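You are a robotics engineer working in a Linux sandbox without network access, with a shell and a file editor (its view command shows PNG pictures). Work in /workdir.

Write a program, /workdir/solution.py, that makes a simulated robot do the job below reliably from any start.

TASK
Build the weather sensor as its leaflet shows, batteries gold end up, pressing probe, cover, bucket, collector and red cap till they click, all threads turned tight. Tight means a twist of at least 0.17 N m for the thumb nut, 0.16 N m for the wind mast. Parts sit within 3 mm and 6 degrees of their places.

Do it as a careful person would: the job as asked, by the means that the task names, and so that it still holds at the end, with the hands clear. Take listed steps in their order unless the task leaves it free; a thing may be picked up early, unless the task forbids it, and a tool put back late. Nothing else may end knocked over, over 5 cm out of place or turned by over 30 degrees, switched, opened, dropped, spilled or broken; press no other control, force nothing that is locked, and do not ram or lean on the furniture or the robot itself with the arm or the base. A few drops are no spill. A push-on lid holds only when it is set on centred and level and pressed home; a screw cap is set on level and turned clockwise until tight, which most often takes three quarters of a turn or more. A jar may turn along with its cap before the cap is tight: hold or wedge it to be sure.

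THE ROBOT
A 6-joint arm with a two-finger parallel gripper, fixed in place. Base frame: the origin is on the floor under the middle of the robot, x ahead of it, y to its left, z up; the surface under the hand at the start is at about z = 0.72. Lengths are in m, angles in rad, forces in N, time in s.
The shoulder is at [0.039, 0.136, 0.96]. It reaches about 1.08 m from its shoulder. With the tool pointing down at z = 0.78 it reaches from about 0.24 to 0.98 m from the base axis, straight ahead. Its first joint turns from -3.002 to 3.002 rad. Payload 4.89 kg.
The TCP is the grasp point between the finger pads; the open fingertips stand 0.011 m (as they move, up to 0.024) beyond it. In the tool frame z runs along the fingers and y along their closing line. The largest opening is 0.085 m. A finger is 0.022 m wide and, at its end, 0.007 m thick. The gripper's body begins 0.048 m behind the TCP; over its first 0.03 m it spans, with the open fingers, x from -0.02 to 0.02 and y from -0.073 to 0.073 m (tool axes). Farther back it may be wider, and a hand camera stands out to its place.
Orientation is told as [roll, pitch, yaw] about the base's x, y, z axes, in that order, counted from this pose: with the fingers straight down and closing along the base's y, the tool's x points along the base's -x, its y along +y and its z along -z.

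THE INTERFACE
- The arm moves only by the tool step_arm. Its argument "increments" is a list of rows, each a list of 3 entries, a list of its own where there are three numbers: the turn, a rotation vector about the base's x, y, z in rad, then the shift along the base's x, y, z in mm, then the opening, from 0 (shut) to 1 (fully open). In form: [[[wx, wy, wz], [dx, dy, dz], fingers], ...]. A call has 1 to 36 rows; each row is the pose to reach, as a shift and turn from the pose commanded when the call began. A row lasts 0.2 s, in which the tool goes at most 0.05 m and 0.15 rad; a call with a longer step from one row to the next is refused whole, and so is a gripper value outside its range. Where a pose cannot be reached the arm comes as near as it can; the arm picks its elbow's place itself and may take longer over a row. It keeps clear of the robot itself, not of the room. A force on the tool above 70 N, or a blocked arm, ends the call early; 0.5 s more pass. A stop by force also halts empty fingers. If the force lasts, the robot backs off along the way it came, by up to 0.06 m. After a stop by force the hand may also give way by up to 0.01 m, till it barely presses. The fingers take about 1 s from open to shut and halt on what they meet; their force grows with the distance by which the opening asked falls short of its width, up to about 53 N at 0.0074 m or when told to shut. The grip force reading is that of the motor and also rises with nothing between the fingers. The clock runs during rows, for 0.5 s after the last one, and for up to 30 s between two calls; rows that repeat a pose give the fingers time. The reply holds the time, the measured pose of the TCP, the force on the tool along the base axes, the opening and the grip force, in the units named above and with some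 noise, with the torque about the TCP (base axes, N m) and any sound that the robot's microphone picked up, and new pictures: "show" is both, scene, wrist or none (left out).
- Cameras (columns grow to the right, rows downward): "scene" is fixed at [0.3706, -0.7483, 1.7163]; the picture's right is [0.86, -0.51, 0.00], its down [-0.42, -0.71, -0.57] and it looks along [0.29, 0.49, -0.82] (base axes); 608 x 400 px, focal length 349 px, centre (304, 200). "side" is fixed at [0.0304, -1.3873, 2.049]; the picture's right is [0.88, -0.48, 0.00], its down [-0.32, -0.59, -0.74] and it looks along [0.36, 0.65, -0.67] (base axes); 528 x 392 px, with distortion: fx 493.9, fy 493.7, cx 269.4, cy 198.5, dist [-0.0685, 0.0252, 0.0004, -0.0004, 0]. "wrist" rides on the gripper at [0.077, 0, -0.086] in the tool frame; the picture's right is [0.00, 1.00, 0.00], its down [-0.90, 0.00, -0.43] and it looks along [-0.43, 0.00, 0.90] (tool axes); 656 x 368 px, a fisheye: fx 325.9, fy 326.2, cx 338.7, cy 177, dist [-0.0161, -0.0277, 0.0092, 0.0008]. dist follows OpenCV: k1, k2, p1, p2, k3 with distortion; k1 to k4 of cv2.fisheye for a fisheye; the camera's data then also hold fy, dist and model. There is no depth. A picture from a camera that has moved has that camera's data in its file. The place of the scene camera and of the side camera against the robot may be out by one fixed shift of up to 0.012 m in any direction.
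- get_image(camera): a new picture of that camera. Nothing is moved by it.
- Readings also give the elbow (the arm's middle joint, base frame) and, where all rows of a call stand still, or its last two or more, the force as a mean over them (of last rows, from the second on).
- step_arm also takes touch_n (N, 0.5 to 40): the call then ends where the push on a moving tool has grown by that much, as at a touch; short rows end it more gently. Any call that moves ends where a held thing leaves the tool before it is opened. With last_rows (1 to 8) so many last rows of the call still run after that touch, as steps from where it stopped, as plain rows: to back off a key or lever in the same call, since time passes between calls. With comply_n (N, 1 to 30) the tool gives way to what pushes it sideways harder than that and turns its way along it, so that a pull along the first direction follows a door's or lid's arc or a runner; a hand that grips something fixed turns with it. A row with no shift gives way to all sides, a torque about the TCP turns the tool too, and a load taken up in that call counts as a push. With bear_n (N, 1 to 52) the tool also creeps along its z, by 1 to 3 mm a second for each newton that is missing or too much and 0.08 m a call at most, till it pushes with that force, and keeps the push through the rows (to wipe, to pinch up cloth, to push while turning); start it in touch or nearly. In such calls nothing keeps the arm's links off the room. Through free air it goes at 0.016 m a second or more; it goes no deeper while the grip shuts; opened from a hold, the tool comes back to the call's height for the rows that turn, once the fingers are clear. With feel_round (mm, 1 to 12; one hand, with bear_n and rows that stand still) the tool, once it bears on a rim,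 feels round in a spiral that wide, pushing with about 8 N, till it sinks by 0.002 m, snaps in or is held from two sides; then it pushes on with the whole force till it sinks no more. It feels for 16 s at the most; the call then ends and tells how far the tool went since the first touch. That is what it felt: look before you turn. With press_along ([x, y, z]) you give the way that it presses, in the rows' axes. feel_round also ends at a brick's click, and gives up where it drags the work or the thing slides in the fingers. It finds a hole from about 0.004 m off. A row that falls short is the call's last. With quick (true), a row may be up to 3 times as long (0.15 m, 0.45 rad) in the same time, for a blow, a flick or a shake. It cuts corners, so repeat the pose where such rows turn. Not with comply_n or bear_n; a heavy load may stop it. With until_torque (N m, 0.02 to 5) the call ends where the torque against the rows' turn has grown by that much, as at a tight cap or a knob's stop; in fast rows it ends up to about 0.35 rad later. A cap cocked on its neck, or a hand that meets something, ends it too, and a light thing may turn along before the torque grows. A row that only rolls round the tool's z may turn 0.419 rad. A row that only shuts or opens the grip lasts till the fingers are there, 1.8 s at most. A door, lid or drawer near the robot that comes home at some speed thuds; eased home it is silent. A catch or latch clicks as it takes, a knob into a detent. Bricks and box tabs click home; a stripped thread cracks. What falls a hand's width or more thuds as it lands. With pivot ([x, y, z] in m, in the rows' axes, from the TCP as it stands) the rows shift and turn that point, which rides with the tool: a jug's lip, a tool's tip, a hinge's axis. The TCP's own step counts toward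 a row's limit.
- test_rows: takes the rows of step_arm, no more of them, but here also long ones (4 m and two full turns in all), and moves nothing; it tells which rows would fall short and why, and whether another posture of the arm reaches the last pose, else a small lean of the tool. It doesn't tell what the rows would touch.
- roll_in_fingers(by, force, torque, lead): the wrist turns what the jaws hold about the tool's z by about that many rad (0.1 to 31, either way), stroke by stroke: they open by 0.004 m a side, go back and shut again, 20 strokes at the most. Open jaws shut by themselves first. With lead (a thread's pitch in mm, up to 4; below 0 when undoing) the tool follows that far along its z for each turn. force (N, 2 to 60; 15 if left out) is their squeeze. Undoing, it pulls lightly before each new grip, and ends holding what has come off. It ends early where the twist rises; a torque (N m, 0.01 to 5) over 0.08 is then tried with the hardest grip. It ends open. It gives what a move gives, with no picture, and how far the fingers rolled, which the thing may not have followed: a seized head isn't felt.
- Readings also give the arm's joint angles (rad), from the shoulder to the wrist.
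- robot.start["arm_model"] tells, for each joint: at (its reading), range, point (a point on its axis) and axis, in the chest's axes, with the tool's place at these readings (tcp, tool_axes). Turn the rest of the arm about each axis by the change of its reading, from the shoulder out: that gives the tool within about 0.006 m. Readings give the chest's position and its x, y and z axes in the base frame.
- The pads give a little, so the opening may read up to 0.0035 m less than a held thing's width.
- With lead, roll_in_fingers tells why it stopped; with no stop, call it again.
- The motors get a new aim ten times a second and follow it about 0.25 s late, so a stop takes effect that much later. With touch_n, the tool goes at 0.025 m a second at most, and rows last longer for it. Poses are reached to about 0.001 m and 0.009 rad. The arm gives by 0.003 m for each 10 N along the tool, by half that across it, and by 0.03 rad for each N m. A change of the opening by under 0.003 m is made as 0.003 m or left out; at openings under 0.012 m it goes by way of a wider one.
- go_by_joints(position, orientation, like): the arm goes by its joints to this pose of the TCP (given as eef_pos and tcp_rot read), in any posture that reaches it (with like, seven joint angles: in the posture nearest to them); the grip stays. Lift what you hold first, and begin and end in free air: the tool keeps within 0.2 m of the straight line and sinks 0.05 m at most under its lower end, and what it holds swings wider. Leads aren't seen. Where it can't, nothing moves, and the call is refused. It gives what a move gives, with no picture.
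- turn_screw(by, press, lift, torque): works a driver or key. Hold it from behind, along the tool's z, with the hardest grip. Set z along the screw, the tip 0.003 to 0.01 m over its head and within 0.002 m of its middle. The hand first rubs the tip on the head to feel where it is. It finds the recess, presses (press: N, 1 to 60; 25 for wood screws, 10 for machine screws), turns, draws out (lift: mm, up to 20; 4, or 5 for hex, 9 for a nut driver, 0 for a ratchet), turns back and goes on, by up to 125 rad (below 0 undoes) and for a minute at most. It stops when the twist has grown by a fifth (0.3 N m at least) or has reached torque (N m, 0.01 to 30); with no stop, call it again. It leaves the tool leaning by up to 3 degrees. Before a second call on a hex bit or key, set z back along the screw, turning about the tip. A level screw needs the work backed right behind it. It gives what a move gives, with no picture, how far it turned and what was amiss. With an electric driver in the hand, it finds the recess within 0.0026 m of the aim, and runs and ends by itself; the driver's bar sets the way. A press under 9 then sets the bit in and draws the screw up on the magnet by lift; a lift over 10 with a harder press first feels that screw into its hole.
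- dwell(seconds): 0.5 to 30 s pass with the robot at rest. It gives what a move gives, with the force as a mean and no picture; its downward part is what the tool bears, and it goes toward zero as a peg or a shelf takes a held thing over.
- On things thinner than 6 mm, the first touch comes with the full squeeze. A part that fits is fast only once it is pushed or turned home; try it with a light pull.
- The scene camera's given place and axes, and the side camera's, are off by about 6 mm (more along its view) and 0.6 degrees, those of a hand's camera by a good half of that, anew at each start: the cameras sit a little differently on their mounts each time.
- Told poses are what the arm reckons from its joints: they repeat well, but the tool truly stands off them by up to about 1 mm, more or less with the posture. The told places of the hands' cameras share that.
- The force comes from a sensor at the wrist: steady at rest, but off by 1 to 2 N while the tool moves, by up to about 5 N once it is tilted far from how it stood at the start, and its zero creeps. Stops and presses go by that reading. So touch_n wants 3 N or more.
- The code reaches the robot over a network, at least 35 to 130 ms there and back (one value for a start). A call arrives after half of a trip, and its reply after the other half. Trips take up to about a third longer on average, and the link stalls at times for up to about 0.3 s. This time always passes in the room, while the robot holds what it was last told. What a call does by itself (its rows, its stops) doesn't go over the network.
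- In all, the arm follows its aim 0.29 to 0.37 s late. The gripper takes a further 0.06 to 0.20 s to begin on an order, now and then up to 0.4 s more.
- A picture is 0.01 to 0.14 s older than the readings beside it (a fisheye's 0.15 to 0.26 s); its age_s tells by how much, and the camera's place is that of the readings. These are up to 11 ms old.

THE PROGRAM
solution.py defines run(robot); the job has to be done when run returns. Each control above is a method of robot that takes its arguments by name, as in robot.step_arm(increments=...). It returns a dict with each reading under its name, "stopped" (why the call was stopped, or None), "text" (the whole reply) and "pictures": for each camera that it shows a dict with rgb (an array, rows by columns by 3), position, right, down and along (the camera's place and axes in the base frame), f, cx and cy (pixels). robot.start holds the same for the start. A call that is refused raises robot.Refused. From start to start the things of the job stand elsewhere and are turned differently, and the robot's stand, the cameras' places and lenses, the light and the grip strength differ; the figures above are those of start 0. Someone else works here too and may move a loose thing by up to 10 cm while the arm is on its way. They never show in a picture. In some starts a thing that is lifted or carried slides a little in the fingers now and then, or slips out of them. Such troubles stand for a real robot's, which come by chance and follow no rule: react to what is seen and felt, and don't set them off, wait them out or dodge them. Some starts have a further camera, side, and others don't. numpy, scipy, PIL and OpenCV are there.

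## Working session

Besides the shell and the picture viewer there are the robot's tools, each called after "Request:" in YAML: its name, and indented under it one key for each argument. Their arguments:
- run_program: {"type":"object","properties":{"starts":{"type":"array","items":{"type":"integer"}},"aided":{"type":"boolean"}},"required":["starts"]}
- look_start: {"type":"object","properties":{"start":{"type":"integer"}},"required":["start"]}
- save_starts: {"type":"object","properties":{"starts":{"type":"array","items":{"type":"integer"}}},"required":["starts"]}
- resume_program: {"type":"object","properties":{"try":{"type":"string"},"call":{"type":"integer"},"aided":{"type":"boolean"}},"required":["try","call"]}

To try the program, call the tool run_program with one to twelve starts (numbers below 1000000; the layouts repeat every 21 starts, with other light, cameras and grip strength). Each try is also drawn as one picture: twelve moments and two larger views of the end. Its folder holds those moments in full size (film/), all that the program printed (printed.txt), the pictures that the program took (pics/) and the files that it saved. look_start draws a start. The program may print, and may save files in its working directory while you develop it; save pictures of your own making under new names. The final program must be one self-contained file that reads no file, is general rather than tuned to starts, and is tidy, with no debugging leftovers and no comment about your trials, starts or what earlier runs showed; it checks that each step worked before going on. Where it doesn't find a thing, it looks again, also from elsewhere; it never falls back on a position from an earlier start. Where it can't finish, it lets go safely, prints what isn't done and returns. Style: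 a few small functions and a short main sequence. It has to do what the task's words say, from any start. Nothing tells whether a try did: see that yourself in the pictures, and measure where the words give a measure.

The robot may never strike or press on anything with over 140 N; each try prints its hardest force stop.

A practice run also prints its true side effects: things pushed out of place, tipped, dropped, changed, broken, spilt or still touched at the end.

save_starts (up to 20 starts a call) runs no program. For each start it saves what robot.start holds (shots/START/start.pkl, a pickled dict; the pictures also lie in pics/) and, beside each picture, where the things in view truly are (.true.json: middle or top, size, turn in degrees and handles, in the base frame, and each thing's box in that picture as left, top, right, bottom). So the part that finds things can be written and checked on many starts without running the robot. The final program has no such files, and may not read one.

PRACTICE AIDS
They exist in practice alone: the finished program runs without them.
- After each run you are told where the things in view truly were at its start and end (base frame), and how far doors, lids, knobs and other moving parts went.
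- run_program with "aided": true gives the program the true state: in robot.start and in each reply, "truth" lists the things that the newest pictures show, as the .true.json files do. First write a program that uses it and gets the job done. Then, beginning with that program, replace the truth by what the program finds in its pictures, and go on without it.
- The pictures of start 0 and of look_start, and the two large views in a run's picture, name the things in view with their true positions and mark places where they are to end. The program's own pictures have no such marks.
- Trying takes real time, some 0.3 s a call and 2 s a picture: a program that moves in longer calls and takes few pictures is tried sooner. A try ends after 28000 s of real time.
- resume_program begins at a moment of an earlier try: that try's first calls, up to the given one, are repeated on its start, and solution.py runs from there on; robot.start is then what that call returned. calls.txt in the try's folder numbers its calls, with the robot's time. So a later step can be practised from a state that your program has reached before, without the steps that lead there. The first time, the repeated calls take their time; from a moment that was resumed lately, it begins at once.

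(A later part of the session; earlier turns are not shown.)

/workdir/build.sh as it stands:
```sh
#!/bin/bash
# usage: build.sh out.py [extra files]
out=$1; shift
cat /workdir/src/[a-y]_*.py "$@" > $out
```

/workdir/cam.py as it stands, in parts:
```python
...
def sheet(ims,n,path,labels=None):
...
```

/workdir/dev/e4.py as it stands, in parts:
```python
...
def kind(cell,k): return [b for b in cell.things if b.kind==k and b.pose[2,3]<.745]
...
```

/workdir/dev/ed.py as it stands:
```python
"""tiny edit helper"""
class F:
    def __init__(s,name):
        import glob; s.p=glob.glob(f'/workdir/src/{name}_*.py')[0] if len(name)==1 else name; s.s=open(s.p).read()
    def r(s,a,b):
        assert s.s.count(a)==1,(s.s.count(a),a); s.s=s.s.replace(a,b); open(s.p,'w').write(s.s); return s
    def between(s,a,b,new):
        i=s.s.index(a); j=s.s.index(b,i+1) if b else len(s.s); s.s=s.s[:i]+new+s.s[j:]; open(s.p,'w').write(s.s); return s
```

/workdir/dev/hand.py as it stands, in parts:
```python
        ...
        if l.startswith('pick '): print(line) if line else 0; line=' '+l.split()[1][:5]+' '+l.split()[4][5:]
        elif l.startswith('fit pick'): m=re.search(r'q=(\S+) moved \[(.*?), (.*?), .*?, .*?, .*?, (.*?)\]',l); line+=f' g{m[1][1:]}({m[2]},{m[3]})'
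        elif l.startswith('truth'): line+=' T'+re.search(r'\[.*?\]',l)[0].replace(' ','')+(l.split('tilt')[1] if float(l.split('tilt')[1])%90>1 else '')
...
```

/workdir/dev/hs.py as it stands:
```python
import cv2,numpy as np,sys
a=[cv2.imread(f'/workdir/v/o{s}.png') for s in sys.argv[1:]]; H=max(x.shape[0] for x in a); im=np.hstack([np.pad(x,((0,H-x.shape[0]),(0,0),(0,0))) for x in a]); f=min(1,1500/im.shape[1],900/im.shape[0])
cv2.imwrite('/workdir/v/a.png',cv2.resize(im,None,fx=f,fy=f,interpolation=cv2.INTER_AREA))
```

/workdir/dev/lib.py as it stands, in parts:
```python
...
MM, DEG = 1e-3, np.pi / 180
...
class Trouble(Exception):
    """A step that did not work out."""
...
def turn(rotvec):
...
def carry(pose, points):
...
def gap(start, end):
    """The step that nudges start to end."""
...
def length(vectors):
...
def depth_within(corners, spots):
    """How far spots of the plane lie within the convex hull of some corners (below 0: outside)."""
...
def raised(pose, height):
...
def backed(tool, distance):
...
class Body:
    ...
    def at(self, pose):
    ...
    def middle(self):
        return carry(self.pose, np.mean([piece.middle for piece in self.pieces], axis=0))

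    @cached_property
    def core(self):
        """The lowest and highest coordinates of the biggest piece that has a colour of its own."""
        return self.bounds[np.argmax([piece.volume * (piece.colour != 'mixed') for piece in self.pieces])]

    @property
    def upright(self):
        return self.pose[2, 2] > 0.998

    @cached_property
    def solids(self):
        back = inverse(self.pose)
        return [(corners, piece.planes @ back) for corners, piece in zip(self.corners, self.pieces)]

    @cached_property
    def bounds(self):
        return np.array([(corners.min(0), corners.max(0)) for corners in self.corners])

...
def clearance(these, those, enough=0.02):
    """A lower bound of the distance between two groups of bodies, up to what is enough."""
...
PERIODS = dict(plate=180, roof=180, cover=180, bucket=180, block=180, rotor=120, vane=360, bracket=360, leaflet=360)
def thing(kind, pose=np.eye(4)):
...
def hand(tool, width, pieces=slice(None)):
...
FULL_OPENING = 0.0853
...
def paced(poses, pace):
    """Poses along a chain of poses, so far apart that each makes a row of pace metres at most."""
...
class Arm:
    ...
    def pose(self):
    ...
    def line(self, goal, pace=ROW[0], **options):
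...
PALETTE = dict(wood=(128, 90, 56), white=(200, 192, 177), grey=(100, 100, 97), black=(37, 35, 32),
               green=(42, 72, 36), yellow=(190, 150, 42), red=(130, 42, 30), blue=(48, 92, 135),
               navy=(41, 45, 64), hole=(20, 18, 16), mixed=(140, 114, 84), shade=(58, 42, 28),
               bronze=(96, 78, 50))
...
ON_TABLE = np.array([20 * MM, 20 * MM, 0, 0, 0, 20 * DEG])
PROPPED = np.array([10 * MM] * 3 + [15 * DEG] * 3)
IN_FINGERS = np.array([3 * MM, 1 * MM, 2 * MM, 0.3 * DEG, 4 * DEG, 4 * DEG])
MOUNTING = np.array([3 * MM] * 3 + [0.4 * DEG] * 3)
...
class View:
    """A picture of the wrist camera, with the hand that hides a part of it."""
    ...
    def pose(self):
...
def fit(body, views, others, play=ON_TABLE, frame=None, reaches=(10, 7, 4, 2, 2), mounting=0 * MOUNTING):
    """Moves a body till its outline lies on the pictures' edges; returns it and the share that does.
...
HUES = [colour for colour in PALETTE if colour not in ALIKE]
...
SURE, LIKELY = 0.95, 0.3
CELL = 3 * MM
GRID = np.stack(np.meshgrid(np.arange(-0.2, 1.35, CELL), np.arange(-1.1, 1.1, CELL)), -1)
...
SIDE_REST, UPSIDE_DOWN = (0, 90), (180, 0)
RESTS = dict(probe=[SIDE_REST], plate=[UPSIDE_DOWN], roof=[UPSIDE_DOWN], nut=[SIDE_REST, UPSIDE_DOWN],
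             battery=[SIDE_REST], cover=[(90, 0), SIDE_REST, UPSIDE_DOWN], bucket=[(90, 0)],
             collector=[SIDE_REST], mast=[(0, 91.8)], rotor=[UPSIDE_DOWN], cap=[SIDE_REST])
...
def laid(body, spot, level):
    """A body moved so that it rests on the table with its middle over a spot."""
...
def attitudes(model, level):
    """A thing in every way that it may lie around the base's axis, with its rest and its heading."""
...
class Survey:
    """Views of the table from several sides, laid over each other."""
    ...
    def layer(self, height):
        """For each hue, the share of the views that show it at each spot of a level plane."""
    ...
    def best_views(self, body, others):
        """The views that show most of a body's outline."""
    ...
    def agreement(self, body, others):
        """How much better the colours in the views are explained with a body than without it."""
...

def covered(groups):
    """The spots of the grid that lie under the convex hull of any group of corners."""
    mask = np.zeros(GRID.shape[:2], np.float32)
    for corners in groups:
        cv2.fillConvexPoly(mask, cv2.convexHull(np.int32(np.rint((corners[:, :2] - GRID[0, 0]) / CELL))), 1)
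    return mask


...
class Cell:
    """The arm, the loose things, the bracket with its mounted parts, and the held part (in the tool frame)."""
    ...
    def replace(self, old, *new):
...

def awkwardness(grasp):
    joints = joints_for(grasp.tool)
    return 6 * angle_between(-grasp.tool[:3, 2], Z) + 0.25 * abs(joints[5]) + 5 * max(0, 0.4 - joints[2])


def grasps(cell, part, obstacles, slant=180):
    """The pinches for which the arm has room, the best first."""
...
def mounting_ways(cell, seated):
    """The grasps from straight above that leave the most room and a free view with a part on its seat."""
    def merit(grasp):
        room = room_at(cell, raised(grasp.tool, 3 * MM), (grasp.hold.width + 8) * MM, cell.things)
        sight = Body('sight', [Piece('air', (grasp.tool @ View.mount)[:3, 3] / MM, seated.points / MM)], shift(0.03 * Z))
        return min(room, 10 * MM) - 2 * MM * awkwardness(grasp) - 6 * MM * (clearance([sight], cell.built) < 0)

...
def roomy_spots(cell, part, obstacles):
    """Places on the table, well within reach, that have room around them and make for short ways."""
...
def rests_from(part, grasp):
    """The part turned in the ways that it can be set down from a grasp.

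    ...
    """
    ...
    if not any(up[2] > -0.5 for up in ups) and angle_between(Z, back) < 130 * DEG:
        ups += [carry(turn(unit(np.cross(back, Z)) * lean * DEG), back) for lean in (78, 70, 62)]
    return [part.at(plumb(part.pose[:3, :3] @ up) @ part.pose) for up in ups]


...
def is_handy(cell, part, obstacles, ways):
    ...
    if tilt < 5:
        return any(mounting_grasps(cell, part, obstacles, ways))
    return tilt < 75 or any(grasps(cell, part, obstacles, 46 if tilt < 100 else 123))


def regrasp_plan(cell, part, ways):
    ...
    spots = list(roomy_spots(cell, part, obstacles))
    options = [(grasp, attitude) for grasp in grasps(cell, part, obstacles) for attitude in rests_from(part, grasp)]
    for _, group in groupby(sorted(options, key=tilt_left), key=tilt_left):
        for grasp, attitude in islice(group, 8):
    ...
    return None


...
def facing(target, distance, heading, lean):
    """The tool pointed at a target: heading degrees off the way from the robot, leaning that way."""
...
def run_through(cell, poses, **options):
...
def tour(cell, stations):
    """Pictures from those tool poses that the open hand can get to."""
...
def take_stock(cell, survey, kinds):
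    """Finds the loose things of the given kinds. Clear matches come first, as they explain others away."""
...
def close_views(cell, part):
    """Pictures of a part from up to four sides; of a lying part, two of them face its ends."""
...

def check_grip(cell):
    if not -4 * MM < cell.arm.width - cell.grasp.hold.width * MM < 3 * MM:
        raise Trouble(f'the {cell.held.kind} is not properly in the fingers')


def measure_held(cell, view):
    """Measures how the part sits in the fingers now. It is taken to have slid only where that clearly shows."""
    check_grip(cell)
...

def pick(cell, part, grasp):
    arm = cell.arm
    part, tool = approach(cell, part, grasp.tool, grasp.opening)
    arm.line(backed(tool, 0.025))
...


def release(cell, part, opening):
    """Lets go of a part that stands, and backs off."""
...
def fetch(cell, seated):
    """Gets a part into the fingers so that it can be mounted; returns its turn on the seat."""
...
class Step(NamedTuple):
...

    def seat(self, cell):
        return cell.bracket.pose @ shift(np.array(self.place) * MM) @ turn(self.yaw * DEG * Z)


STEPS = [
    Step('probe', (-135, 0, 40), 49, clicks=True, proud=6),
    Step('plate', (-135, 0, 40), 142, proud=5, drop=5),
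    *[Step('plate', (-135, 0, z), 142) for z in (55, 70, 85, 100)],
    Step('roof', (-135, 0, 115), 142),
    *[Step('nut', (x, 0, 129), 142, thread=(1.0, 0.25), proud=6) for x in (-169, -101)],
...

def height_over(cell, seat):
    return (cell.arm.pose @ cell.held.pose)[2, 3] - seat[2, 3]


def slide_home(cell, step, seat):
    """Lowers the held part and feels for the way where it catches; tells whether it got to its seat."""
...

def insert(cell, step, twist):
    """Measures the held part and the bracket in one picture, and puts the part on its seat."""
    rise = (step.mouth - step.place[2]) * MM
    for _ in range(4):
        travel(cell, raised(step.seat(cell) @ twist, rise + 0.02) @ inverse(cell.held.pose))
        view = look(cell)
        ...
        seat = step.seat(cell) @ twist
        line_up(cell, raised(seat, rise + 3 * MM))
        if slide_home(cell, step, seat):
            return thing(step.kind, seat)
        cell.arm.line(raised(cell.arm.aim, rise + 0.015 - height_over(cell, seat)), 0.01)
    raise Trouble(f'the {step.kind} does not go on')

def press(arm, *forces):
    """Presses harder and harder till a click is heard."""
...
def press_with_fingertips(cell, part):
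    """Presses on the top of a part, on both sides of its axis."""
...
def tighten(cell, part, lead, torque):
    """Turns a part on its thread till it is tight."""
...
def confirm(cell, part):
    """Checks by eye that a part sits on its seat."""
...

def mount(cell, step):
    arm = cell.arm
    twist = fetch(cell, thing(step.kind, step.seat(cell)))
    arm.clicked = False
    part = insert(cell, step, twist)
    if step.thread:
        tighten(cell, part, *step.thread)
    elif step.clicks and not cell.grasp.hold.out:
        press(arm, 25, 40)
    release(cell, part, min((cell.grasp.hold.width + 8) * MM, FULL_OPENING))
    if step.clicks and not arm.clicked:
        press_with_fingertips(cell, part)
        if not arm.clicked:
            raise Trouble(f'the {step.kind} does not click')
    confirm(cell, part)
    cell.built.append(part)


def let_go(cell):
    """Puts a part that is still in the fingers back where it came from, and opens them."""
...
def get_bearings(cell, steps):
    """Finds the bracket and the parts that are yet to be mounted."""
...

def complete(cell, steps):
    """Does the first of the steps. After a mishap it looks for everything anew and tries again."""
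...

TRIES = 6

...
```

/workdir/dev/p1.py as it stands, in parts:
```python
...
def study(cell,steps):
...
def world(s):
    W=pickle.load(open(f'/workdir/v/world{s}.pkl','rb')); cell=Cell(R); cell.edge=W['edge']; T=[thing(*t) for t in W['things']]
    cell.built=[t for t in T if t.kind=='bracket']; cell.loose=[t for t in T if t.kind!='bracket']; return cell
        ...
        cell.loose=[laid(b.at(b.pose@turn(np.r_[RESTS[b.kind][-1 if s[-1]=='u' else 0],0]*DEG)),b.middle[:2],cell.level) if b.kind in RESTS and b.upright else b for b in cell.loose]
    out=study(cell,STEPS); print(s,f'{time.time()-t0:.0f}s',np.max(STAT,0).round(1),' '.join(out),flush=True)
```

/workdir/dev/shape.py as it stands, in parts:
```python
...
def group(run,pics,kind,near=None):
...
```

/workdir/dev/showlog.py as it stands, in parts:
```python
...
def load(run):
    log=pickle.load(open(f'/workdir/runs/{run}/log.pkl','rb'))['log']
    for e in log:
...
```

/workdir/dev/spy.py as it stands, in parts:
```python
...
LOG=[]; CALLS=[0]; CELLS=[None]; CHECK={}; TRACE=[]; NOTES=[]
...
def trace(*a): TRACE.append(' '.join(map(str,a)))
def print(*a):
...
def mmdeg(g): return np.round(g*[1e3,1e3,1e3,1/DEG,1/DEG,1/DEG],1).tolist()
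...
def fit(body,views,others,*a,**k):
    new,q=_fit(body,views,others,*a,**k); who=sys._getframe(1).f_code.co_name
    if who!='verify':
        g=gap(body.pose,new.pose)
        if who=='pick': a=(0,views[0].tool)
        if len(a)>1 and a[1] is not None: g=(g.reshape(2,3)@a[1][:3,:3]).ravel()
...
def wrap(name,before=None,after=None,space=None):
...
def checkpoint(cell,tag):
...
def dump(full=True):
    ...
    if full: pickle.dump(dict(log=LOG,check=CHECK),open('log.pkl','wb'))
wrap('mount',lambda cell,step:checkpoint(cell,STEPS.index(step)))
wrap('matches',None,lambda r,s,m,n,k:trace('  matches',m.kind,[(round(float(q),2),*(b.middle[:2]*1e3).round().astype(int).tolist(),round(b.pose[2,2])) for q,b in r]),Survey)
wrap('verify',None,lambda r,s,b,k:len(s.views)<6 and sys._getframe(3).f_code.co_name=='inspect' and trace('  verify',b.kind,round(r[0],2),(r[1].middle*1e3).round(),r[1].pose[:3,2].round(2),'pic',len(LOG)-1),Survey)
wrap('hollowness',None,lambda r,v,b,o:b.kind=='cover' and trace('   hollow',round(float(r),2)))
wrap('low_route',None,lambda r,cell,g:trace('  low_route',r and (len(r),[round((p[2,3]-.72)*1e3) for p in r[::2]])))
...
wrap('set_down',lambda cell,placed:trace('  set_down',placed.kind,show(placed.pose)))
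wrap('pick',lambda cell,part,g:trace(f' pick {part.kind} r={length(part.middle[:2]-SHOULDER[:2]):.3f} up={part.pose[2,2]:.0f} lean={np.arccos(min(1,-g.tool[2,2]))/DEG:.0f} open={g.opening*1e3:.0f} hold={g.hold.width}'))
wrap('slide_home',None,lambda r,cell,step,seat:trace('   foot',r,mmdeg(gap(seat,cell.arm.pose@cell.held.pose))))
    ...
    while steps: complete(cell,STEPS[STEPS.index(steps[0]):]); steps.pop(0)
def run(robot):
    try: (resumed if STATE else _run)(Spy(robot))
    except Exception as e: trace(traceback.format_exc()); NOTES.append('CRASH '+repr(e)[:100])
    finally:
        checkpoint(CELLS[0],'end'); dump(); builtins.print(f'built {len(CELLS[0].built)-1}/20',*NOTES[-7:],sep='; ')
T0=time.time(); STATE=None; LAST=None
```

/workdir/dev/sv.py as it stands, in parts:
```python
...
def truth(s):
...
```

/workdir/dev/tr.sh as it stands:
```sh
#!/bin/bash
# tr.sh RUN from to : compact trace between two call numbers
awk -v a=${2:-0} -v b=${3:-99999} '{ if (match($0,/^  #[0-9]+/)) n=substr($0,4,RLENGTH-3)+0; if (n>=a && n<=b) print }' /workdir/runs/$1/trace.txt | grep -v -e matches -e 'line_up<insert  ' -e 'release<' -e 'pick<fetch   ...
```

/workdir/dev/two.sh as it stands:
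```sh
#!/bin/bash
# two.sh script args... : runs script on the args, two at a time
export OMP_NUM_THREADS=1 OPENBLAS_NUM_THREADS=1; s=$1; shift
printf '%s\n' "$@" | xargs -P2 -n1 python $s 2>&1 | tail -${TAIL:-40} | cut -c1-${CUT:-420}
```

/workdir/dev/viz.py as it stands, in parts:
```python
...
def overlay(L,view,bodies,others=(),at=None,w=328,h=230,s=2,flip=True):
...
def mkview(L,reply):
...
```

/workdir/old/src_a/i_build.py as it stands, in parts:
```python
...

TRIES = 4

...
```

```bash
cd /workdir && cat > dev/z1.py <<'E'
"""zoom on the fingers: z1.py RUN:idx ..."""
import sys; sys.path.insert(0,'/workdir/dev')
from showlog import *
ims=[];lab=[];logs={}
for a in sys.argv[1:]:
    run,idx=a.split(':'); log=logs.setdefault(run,None) or load(run); logs[run]=log
    for i in map(int,idx.split(',')):
        e=log[i]; View.mount=e['mount']; v=viz.mkview(L,e['reply']); h=e['held'] or log[i+1]['held']
        T=[thing(h[0],v.tool@h[1])] if h else []
        ims.append(viz.overlay(L,v,T,at=T[0].middle if T else carry(v.tool,np.array([0,0,.03])),w=200,h=170,s=2.4)); lab.append(f"{run[4:]} {i} {e['tag'][5:]}")
K.sheet(ims,min(len(ims),3) if len(ims)!=4 else 2,'/workdir/v/a.png',lab)
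E
python dev/z1.py 017_start4:35,36 017_start2:28,29 017_start7:28,29
```

```text
(no output)
```

View /workdir/v/a.png

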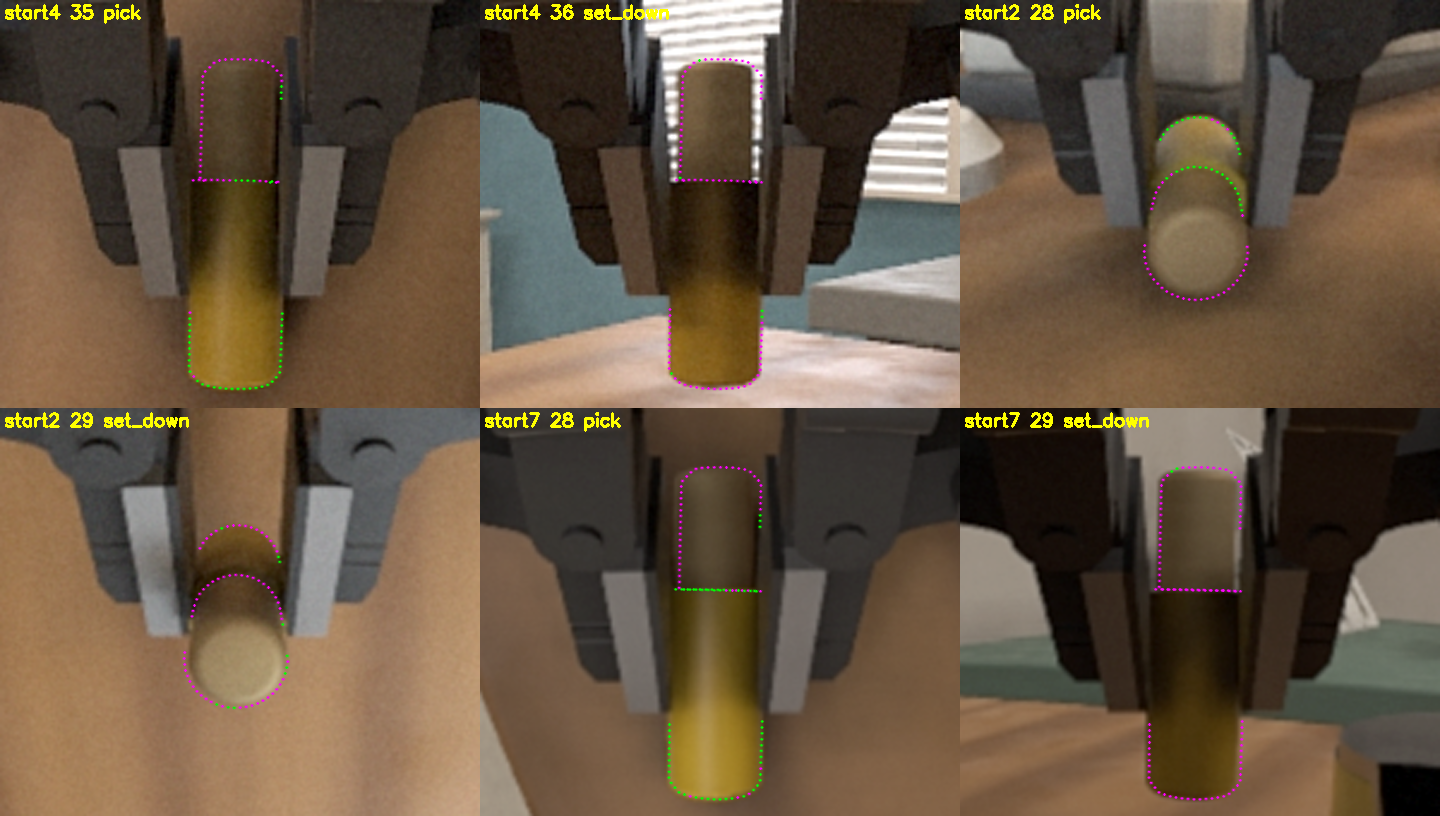

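```bash
cd /workdir && PYTHONPATH=dev python - <<'E'
from ed import F
F('e').between('def attitudes','def templates','''def attitudes(models, level):
    """Things in every way that they may lie around the base's axis, each with its rest and its heading."""
    for model in models:
        for rest in [(0, 0), *RESTS.get(model.kind, [])]:
            period = PERIODS.get(model.kind, 1) if rest in ((0, 0), UPSIDE_DOWN) else 360
            for yaw in range(0, period, 5 if np.ptp(model.points, axis=0).max() > 0.15 else 15):
                body = model.at(turn(yaw * DEG * Z) @ turn(np.r_[rest, 0] * DEG))
                yield ((model.kind, rest), yaw), laid(body, np.zeros(2), level)


''').r('''    def matches(self, model, count, known):
        """The likeliest things like the model besides the known ones, as (merit, body), the best first."""
        labels, bodies = zip(*attitudes(model, self.level))''','''    def matches(self, models, count, known):
        """The likeliest things like the models besides the known ones, as (merit, body), the best first."""
        labels, bodies = zip(*attitudes(models, self.level))''')
F('g').r('''SEARCH_ORDER = ('leaflet', 'roof', 'collector', 'plate', 'mast', 'cover', 'rotor', 'guard', 'vane', 'bucket',
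                'probe', 'nut', 'cap', 'battery', 'block')
''','''# Kinds that look alike are searched together, so that the better match wins at each place.
SEARCH_ORDER = [group.split('/') for group in
                'leaflet collector plate/roof mast cover rotor guard vane bucket probe nut cap battery block'.split()]
''').r("survey.matches(model, 1, [])","survey.matches([model], 1, [])").r("survey.matches(thing('leaflet'), 1,","survey.matches([thing('leaflet')], 1,"
).r('''    for needed, kind in product((SURE, LIKELY), SEARCH_ORDER):
        count = kinds.count(kind) - sum(body.kind == kind for body in cell.loose)
        if count:
            matches = survey.matches(thing(kind), count, cell.built + cell.loose)[:count]
            cell.loose += [body for merit, body in matches if merit > needed]
''','''    for needed, group in product((SURE, LIKELY), SEARCH_ORDER):
        count = sum(kind in group for kind in kinds) - sum(body.kind in group for body in cell.loose)
        if count:
            matches = survey.matches([thing(kind) for kind in group if kind in kinds], count, cell.built + cell.loose)
            cell.loose += [body for merit, body in matches[:count] if merit > needed]
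''').r("survey.matches(thing(part.kind), 1, others)","survey.matches([thing(part.kind)], 1, others)"
).r('''    views = views + list(tour(cell, [facing(end, 0.17, heading, 0) for end, headings in
                                     zip(ends, ((-100, 0, 100), (100, 0, -100))) for heading in headings]))
''','''    sides = ((-100, 0), (0, 0), (0, 35), (90, 35), (100, 0))
    views = views + list(tour(cell, [facing(end, 0.17, heading * way, lean)
                                     for end, way in zip(ends, (1, -1)) for heading, lean in sides]))
''')
F('h').r("slid_share > kept_share + 0.12 else","slid_share > max(kept_share + 0.12, 0.35) else")
F('dev/spy.py').r("lambda r,s,m,n,k:trace('  matches',m.kind,[(round(float(q),2),","lambda r,s,m,n,k:trace('  matches',m[0].kind,[(b.kind[0]*(len(m)>1),round(float(q),2),")
E
cat > dev/d1.py <<'E'
"""offline detection on the first overview of runs"""
import sys,time; sys.path.insert(0,'/workdir/dev')
from sv import *
for run in sys.argv[1:]:
    s=int(run.split('start')[1]); t0=time.time(); log=load(run)
    c=list(pickle.load(open(f'/workdir/runs/{run}/log.pkl','rb'))['check'].values())[0]
    V=[viz.mkview(L,e['reply']) for e in log[:18] if e['reply']['eef_pos'][2]>1.08]
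    class R: start=log[0]['reply']
    cell=Cell(R); View.mount=c['mount'] if abs(c['mount'][:3,3]).max()>.02 else View.mount@c['mount']; vars(cell).update(c['rest']); cell.built=[thing(*c['built'][0])]
    S=Survey(V,cell.level,cell.edge); seen=[]; _v=Survey.verify
    def verify(self,b,k):
        r=_v(self,b,k)
        if b.kind in('plate','roof'): seen.append(r)
        return r
    Survey.verify=verify; take_stock(cell,S,['leaflet','block',*[s.kind for s in STEPS]]); Survey.verify=_v
    T=truth(s); line=[]
    for b in cell.loose:
        err=min([length(c[:2]-(b.middle if b.kind=='probe' else b.pose[:3,3])[:2])*1e3 for kk,c,y in T if kk==b.kind],default=0)
        if b.kind in('plate','roof'):
            best={}
            for q,o in seen:
                if length(o.middle-b.middle)<.02: k=o.kind[0]+'+-'[int(o.pose[2,2]<0)]; best[k]=max(best.get(k,-9),q)
            line.append(' '.join(f'{k}{q*100:.0f}' for k,q in sorted(best.items(),key=lambda x:-x[1])))
        if err>12: line.append(f'{b.kind} ERR{err:.0f}')
    print(s,len(V),len(cell.loose),f'{time.time()-t0:.0f}s',' | '.join(line),flush=True)
    pickle.dump(dict(things=[(b.kind,b.pose) for b in cell.built+cell.loose],edge=cell.edge),open(f'/workdir/v/world{s}.pkl','wb'))
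    lay=S.layer(.732); im=np.einsum('kyx,kc->yxc',lay,np.float32([PALETTE[h] for h in HUES])).clip(0,255).astype(np.uint8).copy(); im=cv2.resize(im,None,fx=2,fy=2)
    px=lambda P:np.int32(((P[:,:2]-GRID[0,0])/CELL+.25)*2)
    cv2.polylines(im,[px(cell.edge)],1,(255,255,0))
    for b in cell.built+cell.loose:
        for c in b.corners: cv2.polylines(im,[cv2.convexHull(px(c))],1,(0,255,0))
        cv2.putText(im,b.kind[:4],tuple(px(b.middle[None])[0]+6),0,.5,(255,255,0))
    x,y,w,h=cv2.boundingRect(px(cell.edge)); cv2.imwrite(f'/workdir/v/o{s}.png',im[max(y-20,0):y+h+20,max(x-20,0):x+w+20,::-1])
E
./build.sh dev/lib.py; dev/two.sh dev/d1.py 017_start1 017_start2 017_start4 017_start7; grep -h 'left the tool' runs/01[5-7]*/trace.txt | cut -c1-200
```

```text
1 17 22 38s p+151 r-118 p-117 | r+149 p+122 r-120 p-105 | p+148 r-115 p-113 | p+146 p-121 r-119 | p+138 r-118 p-115 | p+137 p-112 r-111 | rotor ERR12
2 17 22 41s r+160 p+124 r-106 p-95 | p+160 r-124 p-124 | p+158 p-127 r-125 | p+153 r-116 p-116 | p+150 r-126 p-125 | p+142 p-116 r-115 | rotor ERR12
4 17 22 39s r+161 p+132 r-115 p-101 | p+155 r-124 p-123 | p+153 p-122 r-120 | p+153 p-128 r-123 | p+151 p-129 r-126 | p+150 r-124 p-124 | rotor ERR13
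7 17 22 38s r+154 p+125 r-123 p-108 | p+147 r-125 p-120 | p+145 p-124 r-119 | p+137 p-119 r-112 | p+130 p-120 r-110 | p+128 p-119 r-116 | rotor ERR12
  #313 travel<insert  t=766 (382.0,-624.9,145.1) F=[0.2, -0.4, -0.5] Tz=0.02 w=0.0 g=45 heard: thud stopped in row 8: the held thing left the tool
!! probe: stopped in row 8: the held thing left the tool; the commanded pose is now the measured one
  #398 press_with_fingertips<mount  t=1069 (756.8,-332.6,169.3) F=[-0.3, -0.8, -0.6] Tz=-0.02 w=73.1 g=0 stopped in row 3: the held thing left the tool
  #167 travel<insert  t=341 (705.1,29.5,172.2) F=[0.1, -0.5, 0.1] Tz=0.0 w=12.0 g=2 stopped in row 8: the held thing left the tool
!! plate: stopped in row 8: the held thing left the tool; the commanded pose is now the measured one
  #99 travel<insert  t=212 (775.7,-184.2,189.8) F=[0.4, -0.2, -0.3] Tz=-0.02 w=28.7 g=1 heard: thud stopped in row 5: the held thing left the tool
!! plate: stopped in row 5: the held thing left the tool; the commanded pose is now the measured one
  #301 travel<set_down  t=720 (662.0,-405.2,265.2) F=[-0.4, -0.6, 0.6] Tz=0.03 w=17.5 g=1 heard: thud stopped in row 7: the held thing left the tool
  #172 slide_home<insert {'touch_n': 5} t=368 (770.1,-297.2,143.7) F=[0.8, 0.0, -0.3] Tz=-0.01 w=44.5 g=1 stopped in row 8: the held thing left the tool
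  #490 insert<mount  t=1127 (836.2,-232.8,142.9) F=[-0.5, -1.0, -0.4] Tz=0.03 w=11.2 g=2 stopped in row 3: the held thing left the tool
```

```bash
cd /workdir && PYTHONPATH=dev python - <<'E'
from ed import F
F('f').r("for lean in (78, 70, 62)]","for lean in (62, 57, 52)]").r('''    options = [(grasp, attitude) for grasp in grasps(cell, part, obstacles) for attitude in rests_from(part, grasp)]
''','''    options = [(grasp, attitude) for grasp in grasps(cell, part, obstacles) for attitude in rests_from(part, grasp)]
''').r("    return tilt < 75 or any(","    return tilt < 78 or any(").r("46 if tilt < 100 else 123))","46 if tilt < 100 else 129))")
F('e').between("    def verify(self","def covered",'''    def settle(self, body, known, play=ON_TABLE):
        """Fits a body to the views; returns its merit and the fitted body."""
        others = [other for other in known if clearance([body], [other], 0.15) < 0.15]
        body, share = fit(body, self.best_views(body, others), others, play, reaches=(7, 4, 2))
        return share + self.agreement(body, others), body

    def verify(self, body, known):
        """Settles a loose body. It has little merit where it overlaps others or is off the table."""
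        merit, body = self.settle(body, known)
        overlaps = bool(known) and clearance([body], known) < -5 * MM
        return merit - overlaps - (depth_within(self.edge, body.middle[None, :2])[0] < 0), body


''')
F('h').r('''    check_grip(cell)
    run_through(cell, paced([arm.aim, backed(tool, 0.022)], 0.012))
''','''    check_grip(cell)


def pick(cell, part, grasp):
    seize(cell, part, grasp)
    run_through(cell, paced([cell.arm.aim, backed(cell.arm.aim, 0.022)], 0.012))
''').r('''def pick(cell, part, grasp):
    arm = cell.arm
''','''def seize(cell, part, grasp):
    arm = cell.arm
''')
F('i').r('''def height_over''','''def look_on_seat(cell, step):
    """The best match, as (merit, body), for a part that is on its seat or caught above it."""
    seat = step.seat(cell)
    survey = Survey(close_views(cell, thing(step.kind, seat)), cell.level, cell.edge)
    heights = np.arange(0, step.mouth - step.place[2] + 8, 9) * MM
    yaws = range(0, PERIODS[step.kind], 30) if step.kind in ('vane', 'rotor') else [0]
    return max((survey.settle(thing(step.kind, raised(seat, height) @ turn(yaw * DEG * Z)), cell.things, CAUGHT)
                for height, yaw in product(heights, yaws)), key=lambda match: match[0])


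def height_over''').r('''def mount(cell, step):
    arm = cell.arm
    twist = fetch(cell, thing(step.kind, step.seat(cell)))
    arm.clicked = False
    part = insert(cell, step, twist)
    if step.thread:
        tighten(cell, part, *step.thread)
    elif step.clicks and not cell.grasp.hold.out:
        press(arm, 25, 40)
    release(cell, part, min((cell.grasp.hold.width + 8) * MM, FULL_OPENING))
    if step.clicks and not arm.clicked:
        press_with_fingertips(cell, part)
        if not arm.clicked:
            raise Trouble(f'the {step.kind} does not click')
    confirm(cell, part)
    cell.built.append(part)
''','''def fasten(cell, step, part):
    """Screws or presses home the part that the fingers hold on its seat, and lets go of it."""
    arm = cell.arm
    if step.thread:
        tighten(cell, part, *step.thread)
    elif step.clicks and not cell.grasp.hold.out:
        press(arm, 25, 40)
    release(cell, part, snug(cell.grasp))
    if step.clicks and not arm.clicked:
        press_with_fingertips(cell, part)
        if not arm.clicked:
            raise Trouble(f'the {step.kind} does not click')
    confirm(cell, part)


def resume(cell, step, part):
    """Finishes with a part that was left on its seat or above it."""
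    seat = step.seat(cell)
    twist = turn(gap(seat, part.pose)[5] * Z * (step.kind in ('vane', 'rotor')))
    seated = thing(step.kind, seat @ twist)
    if step.thread or step.clicks or part.pose[2, 3] > seat[2, 3] + 5 * MM:
        part = part.at(raised(seated.pose, part.pose[2, 3] - seat[2, 3]))
        grasp = mounting_ways(cell, part)[0]
        cell.loose.append(part)
        seize(cell, part, grasp._replace(opening=snug(grasp)))
        if not slide_home(cell, step, seat):
            draw_out(cell, step)
            insert(cell, step, twist)
        fasten(cell, step, seated)
    return seated


def mount(cell, step):
    twist = fetch(cell, thing(step.kind, step.seat(cell)))
    cell.arm.clicked = False
    part = insert(cell, step, twist)
    fasten(cell, step, part)
    return part
''').r('''        cell.arm.line(raised(cell.arm.aim, rise + 0.015 - height_over(cell, seat)), 0.01)
''','''        draw_out(cell, step)
''').r('''def insert(cell''','''def draw_out(cell, step):
    height = step.rise + 0.015 - height_over(cell, step.seat(cell))
    run_through(cell, paced([cell.arm.aim, raised(cell.arm.aim, height)], 0.01))


def insert(cell''').r('''    rise = (step.mouth - step.place[2]) * MM
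''','').r("twist, rise + 0.02)","twist, step.rise + 0.02)").r("seat, rise + 3 * MM","seat, step.rise + 3 * MM").r("np.arange(0, step.mouth - step.place[2] + 8, 9) * MM","np.arange(0, step.rise + 8 * MM, 9 * MM)"
).r('''    def seat(self''','''    @property
    def rise(self):
        return (self.mouth - self.place[2]) * MM

    def seat(self''').between("def complete","TRIES = 6",'''def recover(cell, steps):
    """Looks for everything anew after a mishap, and does the first of the steps."""
    step = steps[0]
    get_bearings(cell, steps)
    if sum(body.kind == step.kind for body in cell.loose) < sum(other.kind == step.kind for other in steps):
        merit, part = look_on_seat(cell, step)
        if merit > 0.5:
            return resume(cell, step, part)
    return mount(cell, step)


def complete(cell, steps):
    """Does the first of the steps, and tries again if that goes wrong."""
    for attempt in range(TRIES):
        try:
            if not cell.built:
                get_bearings(cell, steps)
            return cell.built.append(recover(cell, steps) if attempt else mount(cell, steps[0]))
        except Trouble as trouble:
            print(f'{steps[0].kind}: {trouble}')
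            let_go(cell)
    raise Trouble('giving up')


''').r("TRIES = 6","TRIES = 4")
F('d').r("IN_FINGERS =","CAUGHT = np.array([2 * MM, 2 * MM, 6 * MM, 3 * DEG, 3 * DEG, 10 * DEG])\nIN_FINGERS =")
F('f').r("def awkwardness",'''def snug(grasp):
    """An opening that is just clear of the part."""
    return min((grasp.hold.width + 8) * MM, FULL_OPENING)


def awkwardness''').r("(grasp.hold.width + 8) * MM, cell.things)","snug(grasp), cell.things)")
F('dev/spy.py').r("if who!='verify':","if who!='settle':").r("if who=='pick':","if who=='seize':").r("wrap('pick',","wrap('look_on_seat',None,lambda r,cell,step:trace('  on_seat',step.kind,round(r[0],2),mmdeg(gap(step.seat(cell),r[1].pose)),'pic',len(LOG)-1))\nwrap('seize',"
).r("wrap('mount',lambda cell,step:checkpoint(cell,STEPS.index(step)))","""wrap('mount',lambda cell,step:checkpoint(cell,STEPS.index(step)))
SEATS=False
wrap('mount',lambda cell,step:SEATS and look_on_seat(cell,step),lambda r,cell,step:SEATS and look_on_seat(cell,step))
wrap('resume',lambda cell,step,part:trace(' resume',step.kind))""")
F('dev/hand.py').r("'fit pick'","'fit seize'")
E
sed -i "s/grep -v -e matches -e 'line_up<insert  ' -e 'release<' -e 'pick<fetch  '/grep -v -e matches -e 'line_up<insert  ' -e 'release<' -e 'pick<fetch  ' -e 'seize<pick  '/" dev/tr.sh
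./build.sh dev/lib.py; cat > dev/p3.py <<'E'
"""one part in each of its rests: p3.py world:kind"""
import sys,time; sys.path.insert(0,'/workdir/dev')
from p1 import *
for a in sys.argv[1:]:
  s,kinds=a.split(':')
  for kind in kinds.split(','):
    for rest in RESTS.get(kind,[]):
      out=[]
      for yaw in (0,70):
        cell=world(s); i=[t.kind for t in STEPS].index(kind); t0=time.time()
        for step in STEPS[:i]:
            cell.replace(next(b for b in cell.loose if b.kind==step.kind)); cell.built.append(thing(step.kind,step.seat(cell)))
        b=next(b for b in cell.loose if b.kind==kind); cell.loose=[o for o in cell.loose if o.kind!=kind]
        spot=next(roomy_spots(cell,b,cell.things))
        cell.loose.append(laid(b.at(turn(yaw*DEG*Z)@turn(np.r_[rest,0]*DEG)),spot,cell.level))
        out+=[*(study(cell,[STEPS[i]]) or ['ok']),f'{time.time()-t0:.0f}s']
      print(s,kind,rest,*out,flush=True)
E
dev/two.sh dev/p3.py 0:plate,roof 1:plate,roof 4:plate 7:plate
```

```text
0 plate (180, 0) plate@0.55:[71/52] 1s plate@0.55:[71/52] 1s
1 plate (180, 0) plate@0.63:[71/52] 1s plate@0.63:[71/52] 2s
0 roof (180, 0) roof@0.73:[180/0][71/52] 2s roof@0.73:[71/52] 1s
1 roof (180, 0) roof@0.79:[71/52] 1s roof@0.79:[71/52] 2s
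4 plate (180, 0) plate@0.65:[180/0][71/52] 2s plate@0.65:[71/52] 1s
7 plate (180, 0) plate@0.71:[71/52] 1s plate@0.71:[71/52] 1s
```

```bash
cd /workdir && dev/two.sh dev/p3.py 0:probe,nut,battery,cover,bucket,collector,mast,rotor,cap 7:probe,nut,battery,cover,bucket,collector,mast,rotor,cap
```

```text
0 probe (0, 90) probe@0.77:[90/0][0/40] 1s probe@0.77:[90/0][0/40] 1s
7 probe (0, 90) probe@0.80:[90/0][0/40] 1s probe@0.80:[90/0][0/40] 1s
0 nut (0, 90) nut@0.77:[90/0][0/40] 1s ok 1s
7 nut (0, 90) nut@0.66:[90/0][0/45] 1s ok 1s
0 nut (180, 0) nut@0.77:[90/40][0/40] 2s nut@0.77:[90/40][0/40] 2s
7 nut (180, 0) nut@0.66:[90/40][0/40] 3s nut@0.66:[90/40][0/40] 2s
0 battery (0, 90) batte@0.55:[90/0][0/40] 1s ok 1s
7 battery (0, 90) batte@0.66:[90/0][0/40] 1s ok 1s
0 cover (90, 0) ok 1s cover@0.74:[90/0][0/40] 1s
7 cover (90, 0) cover@0.66:[90/0][0/40] 1s cover@0.66:[90/0][0/40] 1s
0 cover (0, 90) cover@0.74:[90/0][0/40] 1s ok 1s
7 cover (0, 90) cover@0.66:[90/0][0/40] 1s ok 1s
7 cover (180, 0) cover@0.66:[90/52][0/40] 2s cover@0.66:[180/0][180/0][180/0][180/0][180/0] 10s
0 cover (180, 0) cover@0.74:[90/52][0/40] 2s cover@0.74:[180/0][180/0][180/0][180/0][180/0] 12s
7 bucket (90, 0) ok 1s bucke@0.66:[90/0][0/40] 1s
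0 bucket (90, 0) ok 1s bucke@0.68:[90/0][0/40] 1s
7 collector (0, 90) colle@0.80:D70[0/52] 2s colle@0.80:[0/52] 1s
7 mast (0, 91.8) ok 1s ok 1s
0 collector (0, 90) colle@0.77:D110D40[0/52] 6s colle@0.77:[0/52] 1s
0 mast (0, 91.8) mast@0.78:[92/0][0/40] 1s ok 1s
7 rotor (180, 0) rotor@0.72:[180/15][180/15][180/15][180/15][180/15] 17s rotor@0.72:[180/15][180/15][180/15][180/15][180/15] 13s
7 cap (0, 90) cap@0.66:[90/0][0/45] 2s ok 1s
0 rotor (180, 0) rotor@0.80:[180/15][180/15][180/15][180/15][180/15] 18s rotor@0.80:[180/15][180/15][180/15][180/15][180/15] 13s
0 cap (0, 90) cap@0.78:[90/0][0/40] 2s ok 1s
```

```bash
cd /workdir && PYTHONPATH=dev python - <<'E'
from ed import F
F('dev/spy.py').r("def run(robot):\n","def run(robot):\n    global SEATS; SEATS=np.allclose(robot.start['eef_pos'],[0.5214,0.2055,1.0781],atol=2e-4)\n").r("NOTES[-7:]","NOTES[-5:]").r("t[:70]","t.replace('stopped in row','row').replace('the held thing left the tool; the commanded pose is now the measured one','SLIP')[:55]")
E
./build.sh solution.py dev/spy.py && python -c "import solution"
```

```text
(no output)
```

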